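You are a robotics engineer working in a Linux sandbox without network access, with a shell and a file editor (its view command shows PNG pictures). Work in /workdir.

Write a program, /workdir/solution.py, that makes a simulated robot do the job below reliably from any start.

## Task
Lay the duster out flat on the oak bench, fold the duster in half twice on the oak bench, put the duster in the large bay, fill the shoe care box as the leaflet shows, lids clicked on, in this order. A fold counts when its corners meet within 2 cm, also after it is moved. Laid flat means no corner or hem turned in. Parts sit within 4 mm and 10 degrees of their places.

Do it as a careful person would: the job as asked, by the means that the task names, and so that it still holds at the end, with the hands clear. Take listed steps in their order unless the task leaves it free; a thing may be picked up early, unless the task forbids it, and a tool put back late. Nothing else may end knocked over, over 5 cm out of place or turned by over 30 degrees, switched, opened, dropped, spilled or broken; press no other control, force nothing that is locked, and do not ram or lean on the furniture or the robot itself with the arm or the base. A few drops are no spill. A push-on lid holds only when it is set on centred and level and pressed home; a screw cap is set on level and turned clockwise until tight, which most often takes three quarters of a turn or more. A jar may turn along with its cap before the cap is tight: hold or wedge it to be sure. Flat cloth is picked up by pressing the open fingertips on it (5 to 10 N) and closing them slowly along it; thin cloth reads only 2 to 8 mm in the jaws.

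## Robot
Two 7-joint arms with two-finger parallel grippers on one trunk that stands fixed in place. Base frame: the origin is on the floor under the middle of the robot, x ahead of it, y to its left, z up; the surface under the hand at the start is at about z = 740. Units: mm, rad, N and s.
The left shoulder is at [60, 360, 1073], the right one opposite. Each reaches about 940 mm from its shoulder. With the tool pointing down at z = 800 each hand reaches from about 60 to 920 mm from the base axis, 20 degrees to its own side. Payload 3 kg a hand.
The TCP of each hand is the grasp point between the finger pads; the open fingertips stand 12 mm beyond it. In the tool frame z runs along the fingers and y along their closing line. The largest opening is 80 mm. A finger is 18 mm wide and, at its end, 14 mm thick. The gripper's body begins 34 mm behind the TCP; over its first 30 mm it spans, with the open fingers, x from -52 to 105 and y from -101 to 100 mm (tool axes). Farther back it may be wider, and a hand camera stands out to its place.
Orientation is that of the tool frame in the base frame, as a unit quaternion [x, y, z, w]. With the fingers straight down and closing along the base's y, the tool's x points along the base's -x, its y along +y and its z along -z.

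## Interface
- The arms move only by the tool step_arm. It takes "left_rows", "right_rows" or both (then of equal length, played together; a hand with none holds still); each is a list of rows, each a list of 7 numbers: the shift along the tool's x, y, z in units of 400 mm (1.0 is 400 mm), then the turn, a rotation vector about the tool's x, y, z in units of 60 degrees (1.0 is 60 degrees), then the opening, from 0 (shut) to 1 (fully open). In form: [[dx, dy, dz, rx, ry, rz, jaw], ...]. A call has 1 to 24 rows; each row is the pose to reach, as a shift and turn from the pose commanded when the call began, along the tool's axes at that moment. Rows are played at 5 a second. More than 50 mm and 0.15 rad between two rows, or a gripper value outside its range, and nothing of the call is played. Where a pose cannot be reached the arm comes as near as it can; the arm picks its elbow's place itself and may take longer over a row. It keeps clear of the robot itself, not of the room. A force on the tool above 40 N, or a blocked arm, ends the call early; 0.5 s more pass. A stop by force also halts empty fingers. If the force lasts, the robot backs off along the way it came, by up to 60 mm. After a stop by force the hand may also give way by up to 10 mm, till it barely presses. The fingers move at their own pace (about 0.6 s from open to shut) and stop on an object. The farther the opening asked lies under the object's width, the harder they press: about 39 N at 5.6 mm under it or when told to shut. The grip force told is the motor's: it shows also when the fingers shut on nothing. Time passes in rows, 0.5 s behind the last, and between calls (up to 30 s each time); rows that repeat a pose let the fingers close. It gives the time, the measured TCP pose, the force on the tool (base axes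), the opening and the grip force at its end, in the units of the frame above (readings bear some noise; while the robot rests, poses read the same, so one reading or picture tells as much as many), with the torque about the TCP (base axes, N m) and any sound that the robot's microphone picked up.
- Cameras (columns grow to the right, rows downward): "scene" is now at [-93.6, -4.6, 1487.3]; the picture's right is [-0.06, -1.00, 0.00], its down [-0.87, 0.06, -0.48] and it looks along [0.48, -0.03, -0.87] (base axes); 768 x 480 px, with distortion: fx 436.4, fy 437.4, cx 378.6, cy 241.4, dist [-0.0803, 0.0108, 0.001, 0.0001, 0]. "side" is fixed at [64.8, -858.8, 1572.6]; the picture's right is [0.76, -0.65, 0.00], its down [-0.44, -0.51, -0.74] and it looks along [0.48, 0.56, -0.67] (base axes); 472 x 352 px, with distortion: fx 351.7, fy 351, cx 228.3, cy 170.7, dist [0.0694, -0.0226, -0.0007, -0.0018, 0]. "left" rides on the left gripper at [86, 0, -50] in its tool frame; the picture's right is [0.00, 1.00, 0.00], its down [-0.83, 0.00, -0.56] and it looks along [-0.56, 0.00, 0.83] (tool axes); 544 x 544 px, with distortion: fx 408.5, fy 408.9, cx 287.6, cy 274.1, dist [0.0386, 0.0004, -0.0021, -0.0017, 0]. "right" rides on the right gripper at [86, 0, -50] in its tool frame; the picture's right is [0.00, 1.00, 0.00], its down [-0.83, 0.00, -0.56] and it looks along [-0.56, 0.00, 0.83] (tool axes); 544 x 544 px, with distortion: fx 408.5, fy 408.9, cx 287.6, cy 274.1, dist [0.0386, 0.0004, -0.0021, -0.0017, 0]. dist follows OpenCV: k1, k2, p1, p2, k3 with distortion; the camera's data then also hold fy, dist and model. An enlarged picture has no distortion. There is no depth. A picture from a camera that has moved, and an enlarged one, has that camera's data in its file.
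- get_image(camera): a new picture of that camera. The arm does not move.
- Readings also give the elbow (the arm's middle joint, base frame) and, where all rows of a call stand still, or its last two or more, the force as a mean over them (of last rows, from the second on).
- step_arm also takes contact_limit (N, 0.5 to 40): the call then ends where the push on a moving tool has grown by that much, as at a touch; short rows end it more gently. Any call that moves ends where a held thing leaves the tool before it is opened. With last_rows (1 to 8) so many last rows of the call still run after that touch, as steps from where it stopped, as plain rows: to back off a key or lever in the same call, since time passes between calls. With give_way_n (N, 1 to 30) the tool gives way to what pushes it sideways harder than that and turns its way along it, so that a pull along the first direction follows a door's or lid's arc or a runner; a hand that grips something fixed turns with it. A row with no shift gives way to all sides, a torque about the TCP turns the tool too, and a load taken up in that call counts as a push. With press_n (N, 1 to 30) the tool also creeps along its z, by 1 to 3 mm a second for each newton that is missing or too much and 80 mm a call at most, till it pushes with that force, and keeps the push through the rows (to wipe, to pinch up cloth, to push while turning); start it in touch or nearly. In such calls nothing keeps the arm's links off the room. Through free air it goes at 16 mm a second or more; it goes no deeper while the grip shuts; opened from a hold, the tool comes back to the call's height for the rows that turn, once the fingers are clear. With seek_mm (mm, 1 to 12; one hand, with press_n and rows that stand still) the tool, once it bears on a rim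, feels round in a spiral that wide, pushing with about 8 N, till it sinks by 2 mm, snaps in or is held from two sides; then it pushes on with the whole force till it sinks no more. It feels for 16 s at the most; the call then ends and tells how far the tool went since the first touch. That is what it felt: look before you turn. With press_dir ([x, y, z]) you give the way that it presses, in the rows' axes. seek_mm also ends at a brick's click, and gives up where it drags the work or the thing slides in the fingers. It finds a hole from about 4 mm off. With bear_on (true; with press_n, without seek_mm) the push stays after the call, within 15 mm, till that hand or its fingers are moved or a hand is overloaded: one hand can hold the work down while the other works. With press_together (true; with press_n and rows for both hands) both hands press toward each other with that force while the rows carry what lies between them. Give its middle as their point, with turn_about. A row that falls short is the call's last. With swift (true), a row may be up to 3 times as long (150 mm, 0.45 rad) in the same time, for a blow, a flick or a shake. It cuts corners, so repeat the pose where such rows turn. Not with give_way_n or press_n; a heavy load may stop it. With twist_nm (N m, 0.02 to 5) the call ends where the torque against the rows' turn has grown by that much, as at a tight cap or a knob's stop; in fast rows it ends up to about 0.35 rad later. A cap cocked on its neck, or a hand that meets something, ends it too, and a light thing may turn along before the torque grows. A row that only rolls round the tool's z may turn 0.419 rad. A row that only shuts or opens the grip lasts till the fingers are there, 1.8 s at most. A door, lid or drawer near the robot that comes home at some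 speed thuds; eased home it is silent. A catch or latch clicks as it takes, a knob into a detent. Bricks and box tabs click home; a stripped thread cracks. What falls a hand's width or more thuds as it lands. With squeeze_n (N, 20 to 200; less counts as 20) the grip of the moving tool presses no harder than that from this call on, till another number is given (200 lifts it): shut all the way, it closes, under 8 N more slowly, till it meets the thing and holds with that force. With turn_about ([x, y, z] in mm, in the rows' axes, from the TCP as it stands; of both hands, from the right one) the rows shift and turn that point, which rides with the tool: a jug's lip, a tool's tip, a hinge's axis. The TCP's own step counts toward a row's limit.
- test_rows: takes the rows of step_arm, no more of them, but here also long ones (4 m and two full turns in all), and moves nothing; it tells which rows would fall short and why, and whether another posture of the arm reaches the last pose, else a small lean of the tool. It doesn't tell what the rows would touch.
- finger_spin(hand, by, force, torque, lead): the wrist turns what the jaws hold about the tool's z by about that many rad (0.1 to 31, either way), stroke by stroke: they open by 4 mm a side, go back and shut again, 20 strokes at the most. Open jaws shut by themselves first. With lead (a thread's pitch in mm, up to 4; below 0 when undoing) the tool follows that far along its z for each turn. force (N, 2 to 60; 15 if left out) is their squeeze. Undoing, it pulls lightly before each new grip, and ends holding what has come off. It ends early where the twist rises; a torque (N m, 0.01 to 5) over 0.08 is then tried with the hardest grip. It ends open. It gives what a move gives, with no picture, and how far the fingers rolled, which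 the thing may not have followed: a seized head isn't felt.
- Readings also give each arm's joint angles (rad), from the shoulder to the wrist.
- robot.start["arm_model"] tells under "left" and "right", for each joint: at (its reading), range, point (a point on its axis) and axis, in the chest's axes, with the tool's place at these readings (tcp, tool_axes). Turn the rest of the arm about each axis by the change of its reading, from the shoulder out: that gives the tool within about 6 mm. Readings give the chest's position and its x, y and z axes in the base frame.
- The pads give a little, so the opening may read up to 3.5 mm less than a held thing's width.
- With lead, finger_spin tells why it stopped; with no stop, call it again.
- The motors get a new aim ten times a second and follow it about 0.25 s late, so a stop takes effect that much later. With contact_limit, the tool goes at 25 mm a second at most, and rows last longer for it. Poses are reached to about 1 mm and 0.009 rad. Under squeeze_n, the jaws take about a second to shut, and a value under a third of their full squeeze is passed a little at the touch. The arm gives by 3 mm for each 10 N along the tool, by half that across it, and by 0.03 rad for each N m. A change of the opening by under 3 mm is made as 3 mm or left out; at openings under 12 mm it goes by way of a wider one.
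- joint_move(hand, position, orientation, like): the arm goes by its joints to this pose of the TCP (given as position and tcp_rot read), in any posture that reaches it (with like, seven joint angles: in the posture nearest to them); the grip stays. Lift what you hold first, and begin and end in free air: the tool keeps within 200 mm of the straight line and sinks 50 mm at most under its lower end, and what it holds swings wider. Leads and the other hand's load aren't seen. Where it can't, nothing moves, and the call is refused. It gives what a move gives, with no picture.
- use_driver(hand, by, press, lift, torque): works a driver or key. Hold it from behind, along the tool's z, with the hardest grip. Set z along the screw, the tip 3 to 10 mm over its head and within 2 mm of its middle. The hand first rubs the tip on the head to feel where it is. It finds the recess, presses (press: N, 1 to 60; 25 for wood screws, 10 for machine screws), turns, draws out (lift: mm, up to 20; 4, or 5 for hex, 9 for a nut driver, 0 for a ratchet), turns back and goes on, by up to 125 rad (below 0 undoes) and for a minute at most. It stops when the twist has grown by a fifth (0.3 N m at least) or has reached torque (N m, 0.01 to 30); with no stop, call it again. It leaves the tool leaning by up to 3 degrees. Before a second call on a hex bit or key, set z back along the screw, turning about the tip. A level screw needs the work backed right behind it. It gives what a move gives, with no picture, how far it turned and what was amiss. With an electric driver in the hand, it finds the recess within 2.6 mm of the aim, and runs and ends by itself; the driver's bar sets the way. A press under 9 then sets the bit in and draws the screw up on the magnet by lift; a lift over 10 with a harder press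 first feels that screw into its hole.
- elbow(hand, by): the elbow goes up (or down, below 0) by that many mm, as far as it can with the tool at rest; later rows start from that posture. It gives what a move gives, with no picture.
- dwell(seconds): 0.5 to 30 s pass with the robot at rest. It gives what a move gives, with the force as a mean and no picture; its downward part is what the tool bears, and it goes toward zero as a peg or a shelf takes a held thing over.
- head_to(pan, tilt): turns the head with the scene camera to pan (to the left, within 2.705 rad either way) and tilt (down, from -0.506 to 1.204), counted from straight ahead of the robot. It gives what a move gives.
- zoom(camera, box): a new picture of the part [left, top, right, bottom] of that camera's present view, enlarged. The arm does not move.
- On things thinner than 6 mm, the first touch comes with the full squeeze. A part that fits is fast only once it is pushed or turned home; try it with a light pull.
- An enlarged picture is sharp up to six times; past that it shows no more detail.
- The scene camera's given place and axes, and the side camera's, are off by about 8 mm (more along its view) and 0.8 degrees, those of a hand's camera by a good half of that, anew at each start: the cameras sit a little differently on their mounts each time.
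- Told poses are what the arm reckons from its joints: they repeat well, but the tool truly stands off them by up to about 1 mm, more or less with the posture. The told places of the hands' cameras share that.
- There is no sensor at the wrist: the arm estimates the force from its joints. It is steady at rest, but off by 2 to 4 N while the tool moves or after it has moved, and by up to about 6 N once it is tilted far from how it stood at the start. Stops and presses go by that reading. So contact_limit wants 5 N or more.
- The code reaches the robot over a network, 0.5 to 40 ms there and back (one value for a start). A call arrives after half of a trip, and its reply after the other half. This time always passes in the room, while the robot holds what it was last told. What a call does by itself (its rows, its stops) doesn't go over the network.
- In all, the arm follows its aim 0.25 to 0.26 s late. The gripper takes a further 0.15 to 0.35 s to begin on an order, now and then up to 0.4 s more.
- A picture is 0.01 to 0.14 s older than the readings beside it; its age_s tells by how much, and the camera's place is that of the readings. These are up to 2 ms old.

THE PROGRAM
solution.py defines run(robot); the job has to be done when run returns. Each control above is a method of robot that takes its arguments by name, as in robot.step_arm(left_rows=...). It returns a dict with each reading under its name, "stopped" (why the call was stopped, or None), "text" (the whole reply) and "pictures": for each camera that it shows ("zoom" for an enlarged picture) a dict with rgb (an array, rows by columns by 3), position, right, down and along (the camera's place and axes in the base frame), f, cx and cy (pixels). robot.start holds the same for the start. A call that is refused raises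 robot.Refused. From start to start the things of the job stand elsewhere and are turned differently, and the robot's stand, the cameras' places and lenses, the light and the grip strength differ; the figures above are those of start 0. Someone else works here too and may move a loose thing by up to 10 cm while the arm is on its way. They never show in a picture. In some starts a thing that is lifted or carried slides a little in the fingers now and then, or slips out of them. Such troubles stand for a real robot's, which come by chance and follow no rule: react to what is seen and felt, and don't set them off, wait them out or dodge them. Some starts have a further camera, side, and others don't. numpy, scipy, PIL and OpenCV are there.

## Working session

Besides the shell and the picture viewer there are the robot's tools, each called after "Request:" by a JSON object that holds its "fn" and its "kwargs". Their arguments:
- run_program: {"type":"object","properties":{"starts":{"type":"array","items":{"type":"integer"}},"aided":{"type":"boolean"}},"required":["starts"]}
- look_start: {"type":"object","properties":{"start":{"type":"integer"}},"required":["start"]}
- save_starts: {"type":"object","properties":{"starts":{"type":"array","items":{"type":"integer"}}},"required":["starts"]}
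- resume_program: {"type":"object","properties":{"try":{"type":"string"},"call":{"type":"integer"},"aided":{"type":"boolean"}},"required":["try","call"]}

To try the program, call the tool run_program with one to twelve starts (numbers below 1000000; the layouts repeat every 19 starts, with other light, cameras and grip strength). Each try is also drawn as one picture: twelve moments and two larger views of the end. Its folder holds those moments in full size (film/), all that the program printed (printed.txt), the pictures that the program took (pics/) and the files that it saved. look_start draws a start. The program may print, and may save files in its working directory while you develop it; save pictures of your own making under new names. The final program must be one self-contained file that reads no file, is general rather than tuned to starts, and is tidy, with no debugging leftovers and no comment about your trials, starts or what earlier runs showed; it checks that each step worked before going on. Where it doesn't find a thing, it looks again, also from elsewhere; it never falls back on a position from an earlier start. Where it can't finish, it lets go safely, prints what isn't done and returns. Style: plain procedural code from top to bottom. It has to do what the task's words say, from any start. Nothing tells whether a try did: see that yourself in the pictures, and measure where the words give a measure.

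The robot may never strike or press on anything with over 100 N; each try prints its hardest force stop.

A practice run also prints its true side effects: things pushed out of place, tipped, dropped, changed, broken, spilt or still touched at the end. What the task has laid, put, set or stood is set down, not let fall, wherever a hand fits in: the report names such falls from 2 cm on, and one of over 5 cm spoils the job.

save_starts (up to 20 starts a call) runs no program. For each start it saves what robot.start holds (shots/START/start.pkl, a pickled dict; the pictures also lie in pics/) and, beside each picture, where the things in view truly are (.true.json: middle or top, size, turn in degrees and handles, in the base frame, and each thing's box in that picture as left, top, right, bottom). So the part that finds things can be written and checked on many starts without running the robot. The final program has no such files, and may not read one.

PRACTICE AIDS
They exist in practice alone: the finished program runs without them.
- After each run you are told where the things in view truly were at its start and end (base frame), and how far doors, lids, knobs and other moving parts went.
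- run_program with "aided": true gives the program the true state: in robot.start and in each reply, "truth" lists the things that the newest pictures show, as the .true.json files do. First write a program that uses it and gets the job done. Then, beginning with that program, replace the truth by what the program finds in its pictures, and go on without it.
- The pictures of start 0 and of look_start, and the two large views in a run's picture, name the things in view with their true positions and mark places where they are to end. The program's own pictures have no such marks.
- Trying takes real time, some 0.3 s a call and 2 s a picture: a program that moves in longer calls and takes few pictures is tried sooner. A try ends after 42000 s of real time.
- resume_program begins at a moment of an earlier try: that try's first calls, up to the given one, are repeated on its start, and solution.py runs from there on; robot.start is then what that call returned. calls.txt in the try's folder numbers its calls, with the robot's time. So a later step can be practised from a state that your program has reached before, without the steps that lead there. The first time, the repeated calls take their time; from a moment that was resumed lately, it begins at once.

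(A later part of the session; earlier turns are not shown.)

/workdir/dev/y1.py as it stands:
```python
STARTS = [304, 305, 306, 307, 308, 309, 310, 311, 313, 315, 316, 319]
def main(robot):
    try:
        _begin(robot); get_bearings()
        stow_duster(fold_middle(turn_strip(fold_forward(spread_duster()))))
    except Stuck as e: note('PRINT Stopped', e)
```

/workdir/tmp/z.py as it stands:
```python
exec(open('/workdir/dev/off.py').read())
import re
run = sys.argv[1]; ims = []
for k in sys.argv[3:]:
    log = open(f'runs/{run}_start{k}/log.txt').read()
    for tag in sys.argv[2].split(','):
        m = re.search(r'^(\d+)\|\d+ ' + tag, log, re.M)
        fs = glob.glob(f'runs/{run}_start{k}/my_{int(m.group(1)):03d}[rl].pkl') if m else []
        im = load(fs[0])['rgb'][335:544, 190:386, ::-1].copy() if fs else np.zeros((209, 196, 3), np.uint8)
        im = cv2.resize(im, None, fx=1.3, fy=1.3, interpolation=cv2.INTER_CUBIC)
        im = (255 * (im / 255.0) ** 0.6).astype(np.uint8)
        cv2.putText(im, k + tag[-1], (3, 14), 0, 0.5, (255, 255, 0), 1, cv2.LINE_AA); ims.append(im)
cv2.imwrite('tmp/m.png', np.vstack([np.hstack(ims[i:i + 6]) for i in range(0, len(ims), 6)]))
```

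View /workdir/tmp/m.png

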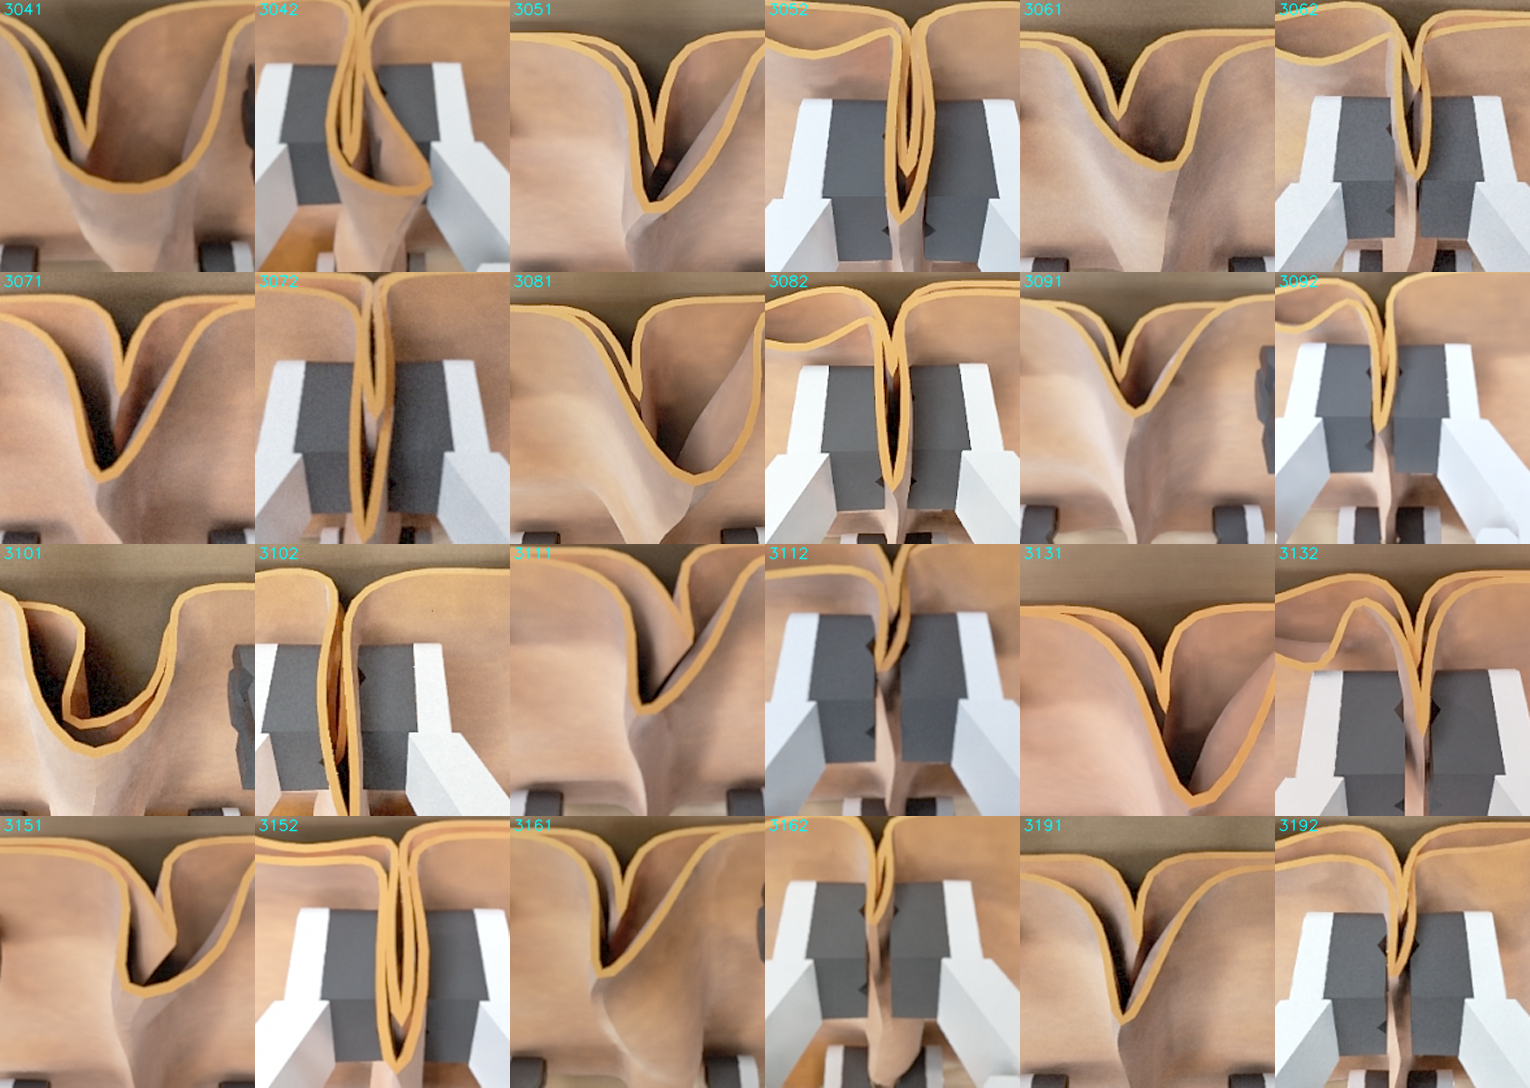

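```bash
cd /workdir; grep -h "closed0" runs/059_start*/log.txt | cut -c1-120; for k in 211 218 220; do grep -E " M |closed|pinched|hang" runs/053_start$k/log.txt | tail -4 | cut -c1-150; done; for k in 304 306 308 310 307 316; do echo "== $k"; sed -n '/OPEN 0.9\|OPEN 1/,/FOLD1/p' runs/059_start$k/log.txt | cut -d' ' -f2- | cut -c1-130 | grep -v "TEXT\|untw" | head -9; done; grep TEXT runs/059_start311/log.txt | cut -c1-330;  python3 tmp/z.py 059 closed0,closed1,closed2 306 309 313 319
```

```text
88|134 closed0 [T[144,-22,1],3[136,-26,1],2[-143,-22,3],B[-136,-20,14]]
89|131 closed0 [T[140,-21,1],3[140,-18,1],2[-138,-22,1],B[-138,-16,13]]
89|123 closed0 [T[142,-26,2],3[139,-23,1],2[-138,-20,1],B[-137,-16,12]]
87|127 closed0 [T[138,-22,3],3[139,-22,1],2[-138,-23,1],B[-143,-11,14]]
89|128 closed2 [T[131,-2,2],3[127,-4,1],2[-128,-9,1],B[-117,-8,13]]
90|130 pinched [[left,[528.1,91.0,757.7],6.5],[right,[528.0,-11.5,758.6],5.1]]
93|134 hang [T[7,-16,27],3[1,-6,17],2[-7,-10,17],B[-24,-11,37]]
116|170 pinched [[right,[621.9,-110.0,759.3],3.2]]
90|124 closed2 [T[130,0,3],3[129,-2,1],2[-125,-11,1],B[-117,-9,12]]
91|125 pinched [[left,[480.1,97.3,757.4],4.0],[right,[480.3,-5.2,758.5],4.8]]
94|129 hang [T[14,0,21],3[2,-1,17],2[-6,-8,18],B[-26,-10,36]]
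119|165 pinched [[right,[602.1,-112.9,761.5],3.5]]
89|130 closed2 [T[126,-21,1],3[119,-22,1],2[-127,-22,9],B[-119,-22,16]]
89|130 pinched [[left,[431.3,4.2,756.4],9.5],[right,[429.8,-98.5,755.6],2.0]]
92|134 hang [T[5,-23,28],3[-6,-9,16],2[-18,-14,19],B[-29,-20,37]]
117|172 pinched [[right,[540.1,-214.1,760.4],2.0]]
== 304
OPEN 0.98 [[573,156,745],[282,145,741],[288,-149,748],[579,-129,741]] [[297,297,292,296],7,2]
corner left [280.0,146.0,742.0] true-est [c1[2,-1,-1]]
corner right [286.1,-148.1,742.0] true-est [c2[2,-1,6]]
pinched [[left,[292.4,130.9,753.6],2.3],[right,[297.7,-132.3,754.6],2.0]]
corner left [555.1,157.4,742.0] true-est [c0[1,-2,1]]
guess left [-1.5,1.3,0.00]
corner right [560.0,-137.8,742.0] true-est [c3[-1,6,-1]]
guess right [5.6,-0.67,0.00]
FOLD1 L[-14,-10,18] R[-2,-12,0][742,741] [[148,302,154,295],7,0]
== 306
OPEN 0.98 [[673,190,748],[383,180,741],[387,-114,749],[680,-95,741]] [[296,297,293,295],9,2]
corner left [380.1,182.3,742.0] true-est [c1[3,-2,-1]]
corner right [387.5,-111.6,742.0] true-est [c2[0,-2,7]]
pinched [[left,[393.8,167.5,753.9],2.5],[right,[400.3,-95.7,754.9],2.0]]
corner left [654.4,192.4,742.0] true-est [c0[2,0,5]]
guess left [-0.23,1.7,0.00]
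corner right [667.1,-99.1,742.0] true-est [c3[-1,3,-1]]
guess right [-3.4,-3.4,0.00]
FOLD1 L[-2,-6,12] R[-2,-8,0][742,741] [[146,301,159,297],6,1]
== 308
OPEN 0.99 [[621,168,741],[331,160,741],[335,-134,748],[628,-116,741]] [[297,297,295,296],5,2]
corner left [326.6,162.3,742.0] true-est [c1[4,-2,-1]]
corner right [336.2,-132.3,742.0] true-est [c2[-1,-2,6]]
pinched [[left,[340.1,148.3,753.7],2.4],[right,[350.5,-116.2,758.2],4.3]]
corner left [604.1,176.9,742.0] true-est [c0[0,-4,-1]]
guess left [-0.74,-2.8,0.00]
corner right [616.7,-116.0,742.0] true-est [c3[-2,2,-1]]
guess right [-4.4,-6.9,0.00]
FOLD1 L[-2,-4,12] R[1,-2,1][741,741] [[144,293,157,297],5,2]
== 310
OPEN 0.99 [[573,183,755],[286,173,741],[296,-122,745],[582,-100,741]] [[293,292,293,296],8,3]
corner left [283.0,172.0,742.0] true-est [c1[3,1,-1]]
corner right [295.3,-118.5,742.0] true-est [c2[1,-4,3]]
pinched [[left,[294.9,157.2,753.8],2.4],[right,[307.5,-102.9,754.1],2.2]]
corner left [559.4,181.4,742.0] true-est [c0[-2,2,11]]
guess left [0.35,6.9,0.00]
corner right [568.9,-100.5,742.0] true-est [c3[-2,-3,-1]]
guess right [1.6,-2.8,0.00]
FOLD1 L[2,-4,12] R[22,7,0][742,741] [[143,283,145,299],6,5]
== 307
OPEN 0.99 [[670,137,743],[381,129,741],[385,-165,748],[677,-145,741]] [[297,295,294,296],6,2]
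corner left [378.4,131.7,742.0] true-est [c1[3,-3,-1]]
corner right [383.7,-163.6,742.0] true-est [c2[1,-1,6]]
pinched [[left,[391.3,116.6,753.7],2.3],[right,[395.6,-148.1,754.0],1.7]]
corner left [659.0,142.4,742.0] true-est [c0[1,-5,0]]
guess left [-6.5,-1.8,0.00]
corner right [660.4,-150.2,742.0] true-est [c3[-1,2,-1]]
guess right [1.4,-3.8,0.00]
FOLD1 L[-10,7,11] R[2,2,0][742,741] [[151,298,148,299],9,2]
== 316
OPEN 0.99 [[580,24,741],[290,19,741],[292,-274,748],[583,-261,741]] [[296,294,290,296],6,2]
corner left [287.2,19.0,742.0] true-est [c1[3,0,-1]]
corner right [290.9,-271.4,742.0] true-est [c2[1,-3,6]]
pinched [[left,[300.5,4.1,753.8],2.6],[right,[302.2,-255.6,755.9],1.9]]
corner left [563.3,27.3,742.0] true-est [c0[3,-2,-1]]
guess left [-2.8,1.9,0.00]
corner right [566.2,-263.9,742.0] true-est [c3[0,0,-1]]
guess right [3.7,-1.1,0.00]
FOLD1 L[-6,6,12] R[3,2,0][741,741] [[146,296,152,296],7,0]
64|90   TEXT stopped in row 1 (left hand): the force on the tool passed its limit at 40 N (the readings are from after the stop); the commanded pose is now the measured one
87|126   TEXT stopped in row 2 (left hand): the arm was blocked (arm near the other arm); the commanded pose is now the measured one
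88|128   TEXT the right forearm leant on something, up to 20 N
89|130   TEXT the right forearm leant on something, up to 35 N / hardest press of base, trunk or arm so far: 34 N
91|131   TEXT the left forearm leant on something, up to 25 N / hardest press of base, trunk or arm so far: 34 N
92|136   TEXT the left forearm leant on something, up to 25 N / hardest press of base, trunk or arm so far: 34 N
94|136   TEXT the right forearm leant on something, up to 19 N / hardest press of base, trunk or arm so far: 34 N
95|138   TEXT the right forearm leant on something, up to 19 N / hardest press of base, trunk or arm so far: 34 N / stopped in row 8 (left hand): the arm was blocked (arm near the other arm); the commanded pose is now the measured one
```

View /workdir/tmp/m.png

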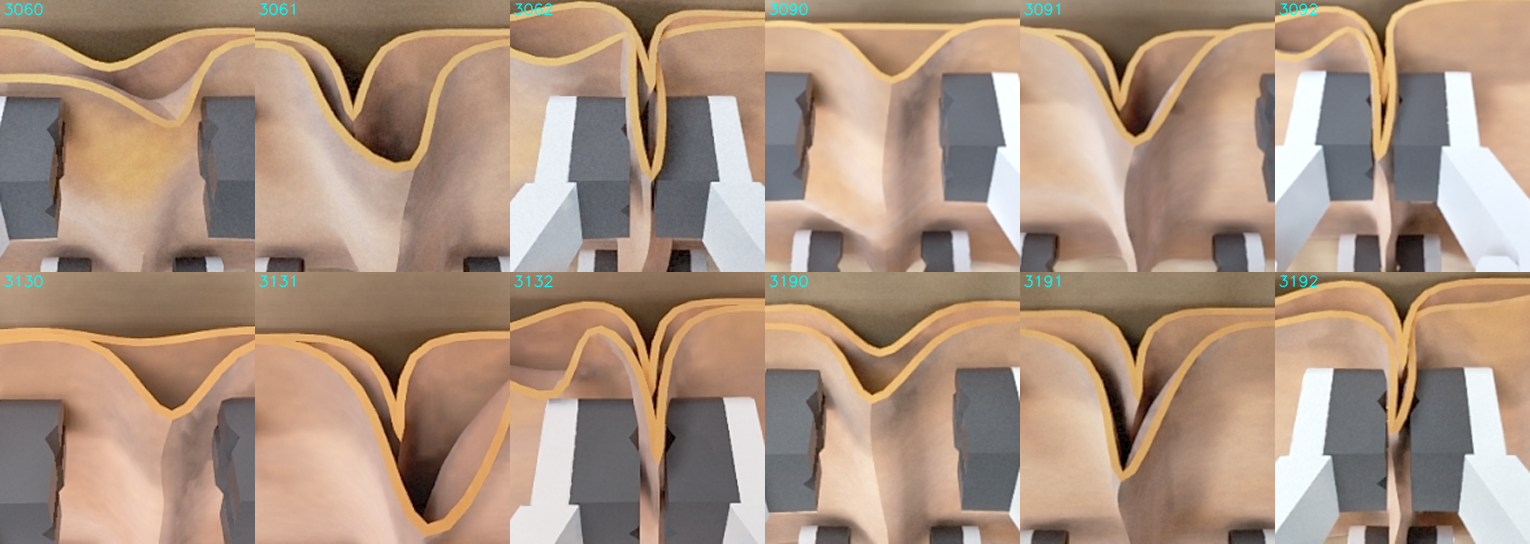

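```bash
cd /workdir && wc -l src/*.py dev/hook.py dev/y1.py && cat src/d_work.py
```

```text
  201 src/a_core.py
  143 src/b_see.py
  342 src/c_find.py
  165 src/d_outline.py
  353 src/d_work.py
  263 src/e_parts.py
   51 src/f_run.py
  102 dev/hook.py
    6 dev/y1.py
 1626 total


# ---------------------------------------------------------------- handling the duster

def has_cloth(hand):
    return now.jaw[hand] == 0 and opening(hand) > 0.6


def carry(ways, step=45.0):
    """A move with cloth in the hands."""
    go(ways, step)
    if any(not has_cloth(hand) or np.linalg.norm(position(hand) - way[-1][0]) > 15 for hand, way in ways.items()):
        raise Stuck('the duster slipped or caught')


def rolled(turn, way, degrees):
    """The rotation with the finger on the side of a bearing lowered."""
    return Rot.from_rotvec(np.radians(degrees) * unit(way + 90)) * turn


def drawn_back(p, turn, least=0):
    """The rotation, tipped so that the wrist stays clear of the trunk."""
    return Rot.from_rotvec([0, max(np.radians(least), np.arcsin(np.clip((380 - p[0]) / 210, 0, 0.65))), 0]) * turn


def touch_down(grips, jaw, height):
    travel({hand: [(at(p, BENCH + 60), leaned(hand, p, turn), jaw)] for hand, (p, turn) in grips.items()})
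    go({hand: [(at(p, BENCH + height), None, None)] for hand, (p, _) in grips.items()}, step=25)


def let_fall(hands, jaw, lift=100):
    """Opens the fingers on the bench and draws back."""
    play({hand: [(position(hand) - lift * t * now.turn[hand].apply(UP), now.turn[hand], jaw) for t in (0, 0, 0.2, 0.6, 1)]
          for hand in hands})


def pinched(hands, thinnest=0.6):
    """Whether all these hands have a hem; if not, they let go again."""
    if any(now.reading[hand + '_gripper_force'] < 25 for hand in hands):
        stay(hands, 2, 0, squeeze_n=60)
    note('pinched', [(hand, position(hand), opening(hand)) for hand in hands])
    if all(thinnest < opening(hand) < 14 for hand in hands):
        if rise(hands, 4) or all(map(has_cloth, hands)) and rise(hands, 4):
            return True
    let_fall(hands, 40)
    return False


def pinch(grips, jaw=40, height=16):
    """Presses the open fingertips on the cloth and closes them along it."""
    touch_down(grips, jaw, height)
    play({hand: [(position(hand), now.turn[hand], wide) for wide in [jaw] * (height - 13) + [0]] for hand in grips},
         press_n=7, squeeze_n=60)
    return pinched(list(grips))


def work_place():
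    """The middle of the far hem of a duster that is spread between the box and the tray."""
    right, left = placed(BOX_RIM[:, :3], now.box)[:, 1].max() + 165, now.tray[:, 1].min() - 180
    x = min(now.edge + 305, max(660, now.edge + 285), now.leaflet[0] - 100)
    return np.array([x, min(max(40, right), left), BENCH])


def raised_tip(hand, first, tip):
    """A tip of the outline in a first picture, found again by a hand's camera and placed at its true height."""
    pic = picture(hand)
    note_keep(hand[0], pic)
    rim = outline(pic, tip.at, 110)
    best, least = tip, 12.0
    for other in tips(rim) if rim is not None else []:
        slopes = [(view['at'] - t.at) / (view['at'][2] - t.at[2]) for view, t in ((first, tip), (pic, other))]
        gap, closing = other.at - tip.at, slopes[0] - slopes[1]
        height = np.clip(gap @ closing / (closing @ closing + 0.02), 0, 25)
        miss = np.linalg.norm(gap - height * closing)
        if miss < least and abs(wrap(other.inward - tip.inward)) < 40:
            other.at = other.at + height * slopes[1]
            other.inward += wrap(tip.inward - other.inward) / 2
            best, least = other, miss
    note_corner('tip %s %s' % (_fmt([least, best.inward, *best.hems]), _fmt([tip.flaw, tip.inward])), best.at)
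    return best


def take_corner(hand, way, across):
    """Pinches the corner that sticks out farthest along a bearing: across its first hem, or else by its point."""
    for deeper in (0, 0, 2, 3):
        pic, rim = look_at_duster()
        found = [tip for tip in tips(rim) if tip.flaw < 6] or tips(rim)
        if not found:
            break
        tip = max(found, key=lambda tip: tip.at @ unit(way) - 5 * tip.flaw)
        turn = leaned(hand, tip.at, facing(tip.inward + (-45 if across else 90)))
        travel({hand: [(at(tip.at, BENCH + 160), turn, 40)]})
        travel({hand: [(at(tip.at, BENCH + 105), None, None)]})
        tip = raised_tip(hand, pic, tip)
        if across:
            heading = tip.hems[0] - 8
            if pinch({hand: (tip.at + 14 * unit(heading) + (11 + deeper) * unit(heading + 90), facing(heading))}):
                return
        elif pinch({hand: (tip.at + (11 + deeper) * unit(tip.inward), facing(tip.inward + 90))}):
            return
        park(hand)
    raise Stuck('no corner of the duster could be picked up')


def lay_out(headings):
    """Hangs the duster from two corners, pulls their hem taut and draws it over the bench's edge onto the bench."""
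    far, y, _ = work_place()

    def held_at(x, half, z):
        return {hand: (p, drawn_back(p, facing(headings[hand])), None)
                for hand in HANDS for p in [np.array([x, y + SIDE[hand] * half, BENCH + z])]}

    x = now.edge + 130
    carry(together({hand: (position(hand) + 120 * UP, None, None) for hand in HANDS},
                   held_at(x, 92, 355), held_at(x, 107, 355)), 38)
    go(together(held_at(x, 146, 355)), step=10, contact_limit=7)
    half = apart(position('left'), position('right')) / 2 - 3
    note('span', 2 * half + 6)
    way = [(now.edge - 25, 355), (now.edge - 25, 245), (now.edge + 30, 160), (now.edge + 110, 90), (far - 60, 55), (far, 22)]
    carry(together(*(held_at(x, half, z) for x, z in way)), 32)
    let_fall(HANDS, 36)
    now.duster = np.array([far - 135, y, BENCH])


def smooth_corner(hand, way):
    """Presses down the ridge that a hand has left beneath it in a hem which faces along a bearing."""
    p, out = at(position(hand), BENCH), unit(way)
    go({hand: [(p + 11 * out + z * UP, None, 0) for z in (50, 30)]})
    go({hand: [(p + 5 * out + 24 * UP, None, None), (p + out + 14 * UP, None, None)]}, step=4)
    stay([hand], 3, press_n=6)
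    move(hand, p + 110 * UP, jaw=60)


def spread_duster():
    """Lays the duster out flat and gives its outline."""
    for _ in range(3):
        take_corner('left', -45, across=False)
        p = position('left')
        carry({'left': [(p + 70 * UP, None, None), (at(p + [30, 155, 0], BENCH + 110), facing(-70), None)]}, 35)
        take_corner('right', -105, across=True)
        lay_out({'left': 68, 'right': 65})
        smooth_corner('right', -25)
        park(*HANDS)
        flat = folded_as(DUSTER, DUSTER, 2)
        if flat is not None:
            return flat
    raise Stuck('the duster does not lie flat')


def fold_forward(flat):
    """Folds the near half onto the far one and gives the strip's outline."""
    for deeper in (0, 1, 2):
        near_right, far_right, far_left, near_left = flat.corners
        way = bearing(near_left - near_right) - 90
        corners, ahead = {'left': near_left, 'right': near_right}, unit(way)
        inward = {hand: way - 90 * SIDE[hand] for hand in HANDS}
        travel({hand: [(at(p + 25 * ahead, BENCH + 140), facing(inward[hand]), 40)] for hand, p in corners.items()})
        corners = {hand: corner_seen(hand, p, (way, inward[hand])) for hand, p in corners.items()}
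        if all(p is not None for p in corners.values()) and pinch(
                {hand: (p + (12 + deeper) * ahead + 15 * unit(inward[hand]), facing(inward[hand])) for hand, p in corners.items()}):
            break
        park(*HANDS)
        flat = folded_as(DUSTER, DUSTER, 4) or flat
    else:
        raise Stuck("the duster's hem could not be picked up")

    def arc(corners, share):
        middle, across = (corners['left'] + corners['right']) / 2, unit(bearing(corners['left'] - corners['right']))
        ends = {hand: middle + (SIDE[hand] * half + 1) * across - 25 * unit(bearing(across) - 90) for hand in HANDS}
        return {hand: [(at(start[hand] * (1 - t) + end * t, BENCH + 15 + 6 * t + 105 * abs(np.sin(np.pi * t)) ** 0.9), None, None)
                       for t in share] for hand, end in ends.items()}

    # The pinch has drawn the whole duster nearer, so its far corners are looked at again on the way.
    start = {hand: position(hand) for hand in HANDS}
    half = apart(*start.values()) / 2 + 1.5
    corners = {'left': far_left - 17 * ahead, 'right': far_right - 17 * ahead}
    carry(arc(corners, np.arange(1, 14) / 16))
    for hand, p in corners.items():
        seen = corner_seen(hand, p, (way + 180, inward[hand]), 3, 35)
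        note('guess', hand, None if seen is None else p - seen)
        corners[hand] = p if seen is None or apart(p, seen) > 25 else seen
    carry(arc(corners, np.arange(14, 17) / 16))

    # The fingers have left ridges in the hem, which they stroke out toward the corners and press flat.
    stay(HANDS, 2, 36)
    go({hand: [(position(hand) + 45 * ahead - 9 * unit(inward[hand]) - 2 * UP, None, None)] for hand in HANDS}, step=10)
    stay(HANDS, 5, press_n=7)
    park(*HANDS)
    now.duster = now.duster + 55 * ahead
    strip = folded_as(DUSTER / 2 - 2, DUSTER, 4)
    if strip is None:
        raise Stuck('the first fold is not even')
    return strip


def slide_duster(shape, goal, heading, turn):
    """Slides and turns the folded duster on the bench under the right hand's fingertips."""
    travel({'right': [(at(shape.middle, BENCH + 110), facing(heading), 80)]})
    move('right', at(shape.middle, BENCH + 23), step=30)
    stay(['right'], 5, press_n=7)
    note('slide from', position('right')[2], force('right')[2], turn)
    p, rows = position('right'), min(20, int(max(abs(turn) / 6, apart(shape.middle, goal) / 18)) + 2)
    play({'right': [(p + at(goal - shape.middle, 0) * t, facing(heading + turn * min(1, t / 0.85)), 80)
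                    for t in np.linspace(0, 1, rows + 1)]}, press_n=7)
    rise(['right'], 70)
    park('right')
    now.duster = goal


def turn_strip(strip):
    """Turns the strip so that it points away from the robot, with its fold on the left."""
    off, heading = strip.yaw + 90, 175
    for _ in range(4):
        slide_duster(strip, work_place() - [125, 0, 0], heading, -off)
        strip = folded_as(DUSTER, DUSTER / 2 - 2, 4)
        if strip is None:
            raise Stuck('the first fold has come apart')
        off, heading = strip.yaw, strip.yaw + 90
        if abs(off) < 8 and apart(strip.middle, work_place() - [125, 0, 0]) < 40:
            break
    return strip


def fold_middle(strip):
    """Lifts the strip by its middle, so that its halves hang together, and draws them over the bench's edge onto it."""
    trail, kind = 8, variant() % 3
    note('M', kind, 'true-est', (np.mean(true_things('duster')[0]['own_corners'], 0) - strip.middle)[0])
    way, width = strip.yaw, strip.sides[1::2].mean()
    middle = strip.middle + (width / 2 - 72) * unit(way - 90)
    grips = {hand: (middle + 52.5 * unit(way + 90 * SIDE[hand]), facing(way - 90 * SIDE[hand], 10)) for hand in HANDS}

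    def narrow(jaws, **options):
        play({hand: [(position(hand), now.turn[hand], jaw) for jaw in jaws] for hand in HANDS}, squeeze_n=60, **options)

    wide = 80
    if kind == 2:
        touch_down(grips, 38, 21)
        stay(HANDS, 6, press_n=7)
        narrow((38, 34, 30, 26), press_n=7)
        note_hand('right', 'closed0')
        wide = 68
        go({hand: [(at(p, BENCH + 24), None, 26), (None, None, wide), (None, None, wide), (None, None, wide), (at(p, BENCH + 20), None, wide)] for hand, (p, _) in grips.items()})
    else:
        touch_down(grips, 80, 21)
    stay(HANDS, 6, press_n=7)
    narrow(range(wide, 51, -4), press_n=7)
    note_hand('right', 'closed1')
    if kind == 0:
        narrow(range(52, 23, -4), press_n=7)
    go({hand: [(at(position(hand), BENCH + 23), None, None)] for hand in HANDS})
    narrow([*range(int(now.jaw['left']), 15, -5), 0, 0])
    note_hand('right', 'closed2')
    if not pinched(HANDS):
        raise Stuck("the duster's middle could not be picked up")
    half = apart(position('left'), position('right')) / 2
    x, y, _ = (position('left') + position('right')) / 2

    def held_at(x, y, z, way=0.0, least=0):
        return {hand: (p, drawn_back(p, facing(way - 90 * SIDE[hand], 10), least), None)
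                for hand in HANDS for p in [at([x, y, 0] + half * unit(way + 90 * SIDE[hand]), BENCH + z)]}

    lane = max(y, -75)
    carry(together(held_at(x, y, 90, way), held_at(x, y, 175, way), held_at(now.edge - 35, lane, 175, 0, trail)), 25)
    note_hand('right', 'hang'); note([opening(hand) for hand in HANDS])
    way = ((-35, 95), (0, 78), (60, 65), (125, 45), (160, 28))
    carry(together(*(held_at(now.edge + x, lane, z, 0, trail) for x, z in way)), 18)
    note_hand('right', 'landed2')
    let_fall(HANDS, 36)
    go({hand: [(position(hand) + [0, 30 * SIDE[hand], 40], None, 80)] for hand in HANDS})
    park(*HANDS)
    now.duster = np.array([now.edge + 110, lane, BENCH])
    return packet_seen(180)


def packet_seen(yaw):
    packet = folded_as(DUSTER / 2, DUSTER / 2 + 2, 8, yaw)
    if packet is None:
        raise Stuck('the duster does not lie folded in four')
    return packet


def beside_bay(packet, distance):
    """Slides the folded duster to a distance from the bay's middle, its fold toward it; gives its outline there."""
    for _ in range(4):
        bay, yaw = placed(BAY, now.box)[0], now.box[3] + 90
        way = next((way for way in yaw + np.arange(20) if (bay + distance * unit(way))[0] + 76 * np.abs(unit(way)).sum()
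                    < now.leaflet[0] - 12), yaw + 20)
        if apart(packet.middle, bay + distance * unit(way)) < 14 and abs(way - packet.yaw) < 7:
            break
        slide_duster(packet, bay + distance * unit(way), 25 - (way - packet.yaw) / 2, way - packet.yaw)
        packet = packet_seen(way)
    return packet


def take_by_fold(packet):
    """Pinches the crest of the second fold without pressing on it; tells whether both its layers are held."""
    fold, way = (packet.corners[0] + packet.corners[3]) / 2, packet.yaw
    for deeper, thinnest in ((0, 2.7), (3, 2.7), (6, 0.6)):
        travel({'right': [(at(fold, BENCH + 120), facing(way - 90), 30)]})
        pic = picture('right')
        note_keep('r', pic)
        rim = outline(pic, fold, 110, 8, strict=True)
        line = None if rim is None else hem(rim, fold, way + 90, -45, 45)
        if line is None:
            break
        note('spine', crossing(line, (fold, unit(way))) - fold, bearing(line[1]) - way - 90)
        fold = crossing(line, (fold, unit(way)))
        touch_down({'right': (fold + (8 + deeper) * unit(way), rolled(facing(way - 90), way + 180, 3))}, 30 + 2 * deeper, 20 - deeper * 0.7)
        stay(['right'], 2, 0, squeeze_n=60)
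        if pinched(['right'], thinnest):
            return True
    park('right')
    return False


def square_packet(packet):
    """Draws the folded duster along the bench by the crest of its fold, which evens its layers; gives its outline."""
    if take_by_fold(packet):
        p, out = position('right'), -unit(packet.yaw)
        carry({'right': [(at(p + x * out, BENCH + z), facing(packet.yaw - 90), None)
                         for x, z in ((10, 50), (42, 75), (75, 72), (110, 48), (140, 22))]}, 22)
        let_fall(['right'], 30)
        park('right')
        now.duster = now.duster + 140 * out
    return packet_seen(packet.yaw)


def stow_duster(packet):
    """Draws the folded duster by its fold over the wall of the large bay and lays it inside."""
    for _ in range(1):
        packet = beside_bay(packet, 222)
        if take_by_fold(packet):
            break
        packet = packet_seen(packet.yaw)
    else:
        raise Stuck('the folded duster could not be picked up')

    def over_bay(y, z, share):
        way = now.box[3] + 90 + share * (packet.yaw - now.box[3] - 90)
        return at(placed(BAY, now.box)[0] + y * unit(way), BENCH + z), facing(way - 90), None

    carry({'right': [(at(position('right') - 10 * unit(packet.yaw), BENCH + 50), facing(packet.yaw - 90), None),
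                     over_bay(105, 75, 1)]}, 22)
    if place_seen(picture('right'), now.box) is None:
        now.box = max((now.box, 0.3), spot_box(close_up(now.box, 260), now.box, 220), key=lambda found: found[1])[0]
        note('box moved', now.box)
    carry({'right': [over_bay(*point) for point in ((50, 75, 1), (5, 57, 0.7), (-46, 41, 0.3), (-66, 29, 0))]}, 22)
    let_fall(['right'], 30)
    park('right')
    _dev.yaw = now.box[3] + 90
    find_box()
    if not duster_in_bay():
        raise Stuck('the duster does not lie inside the bay')
```

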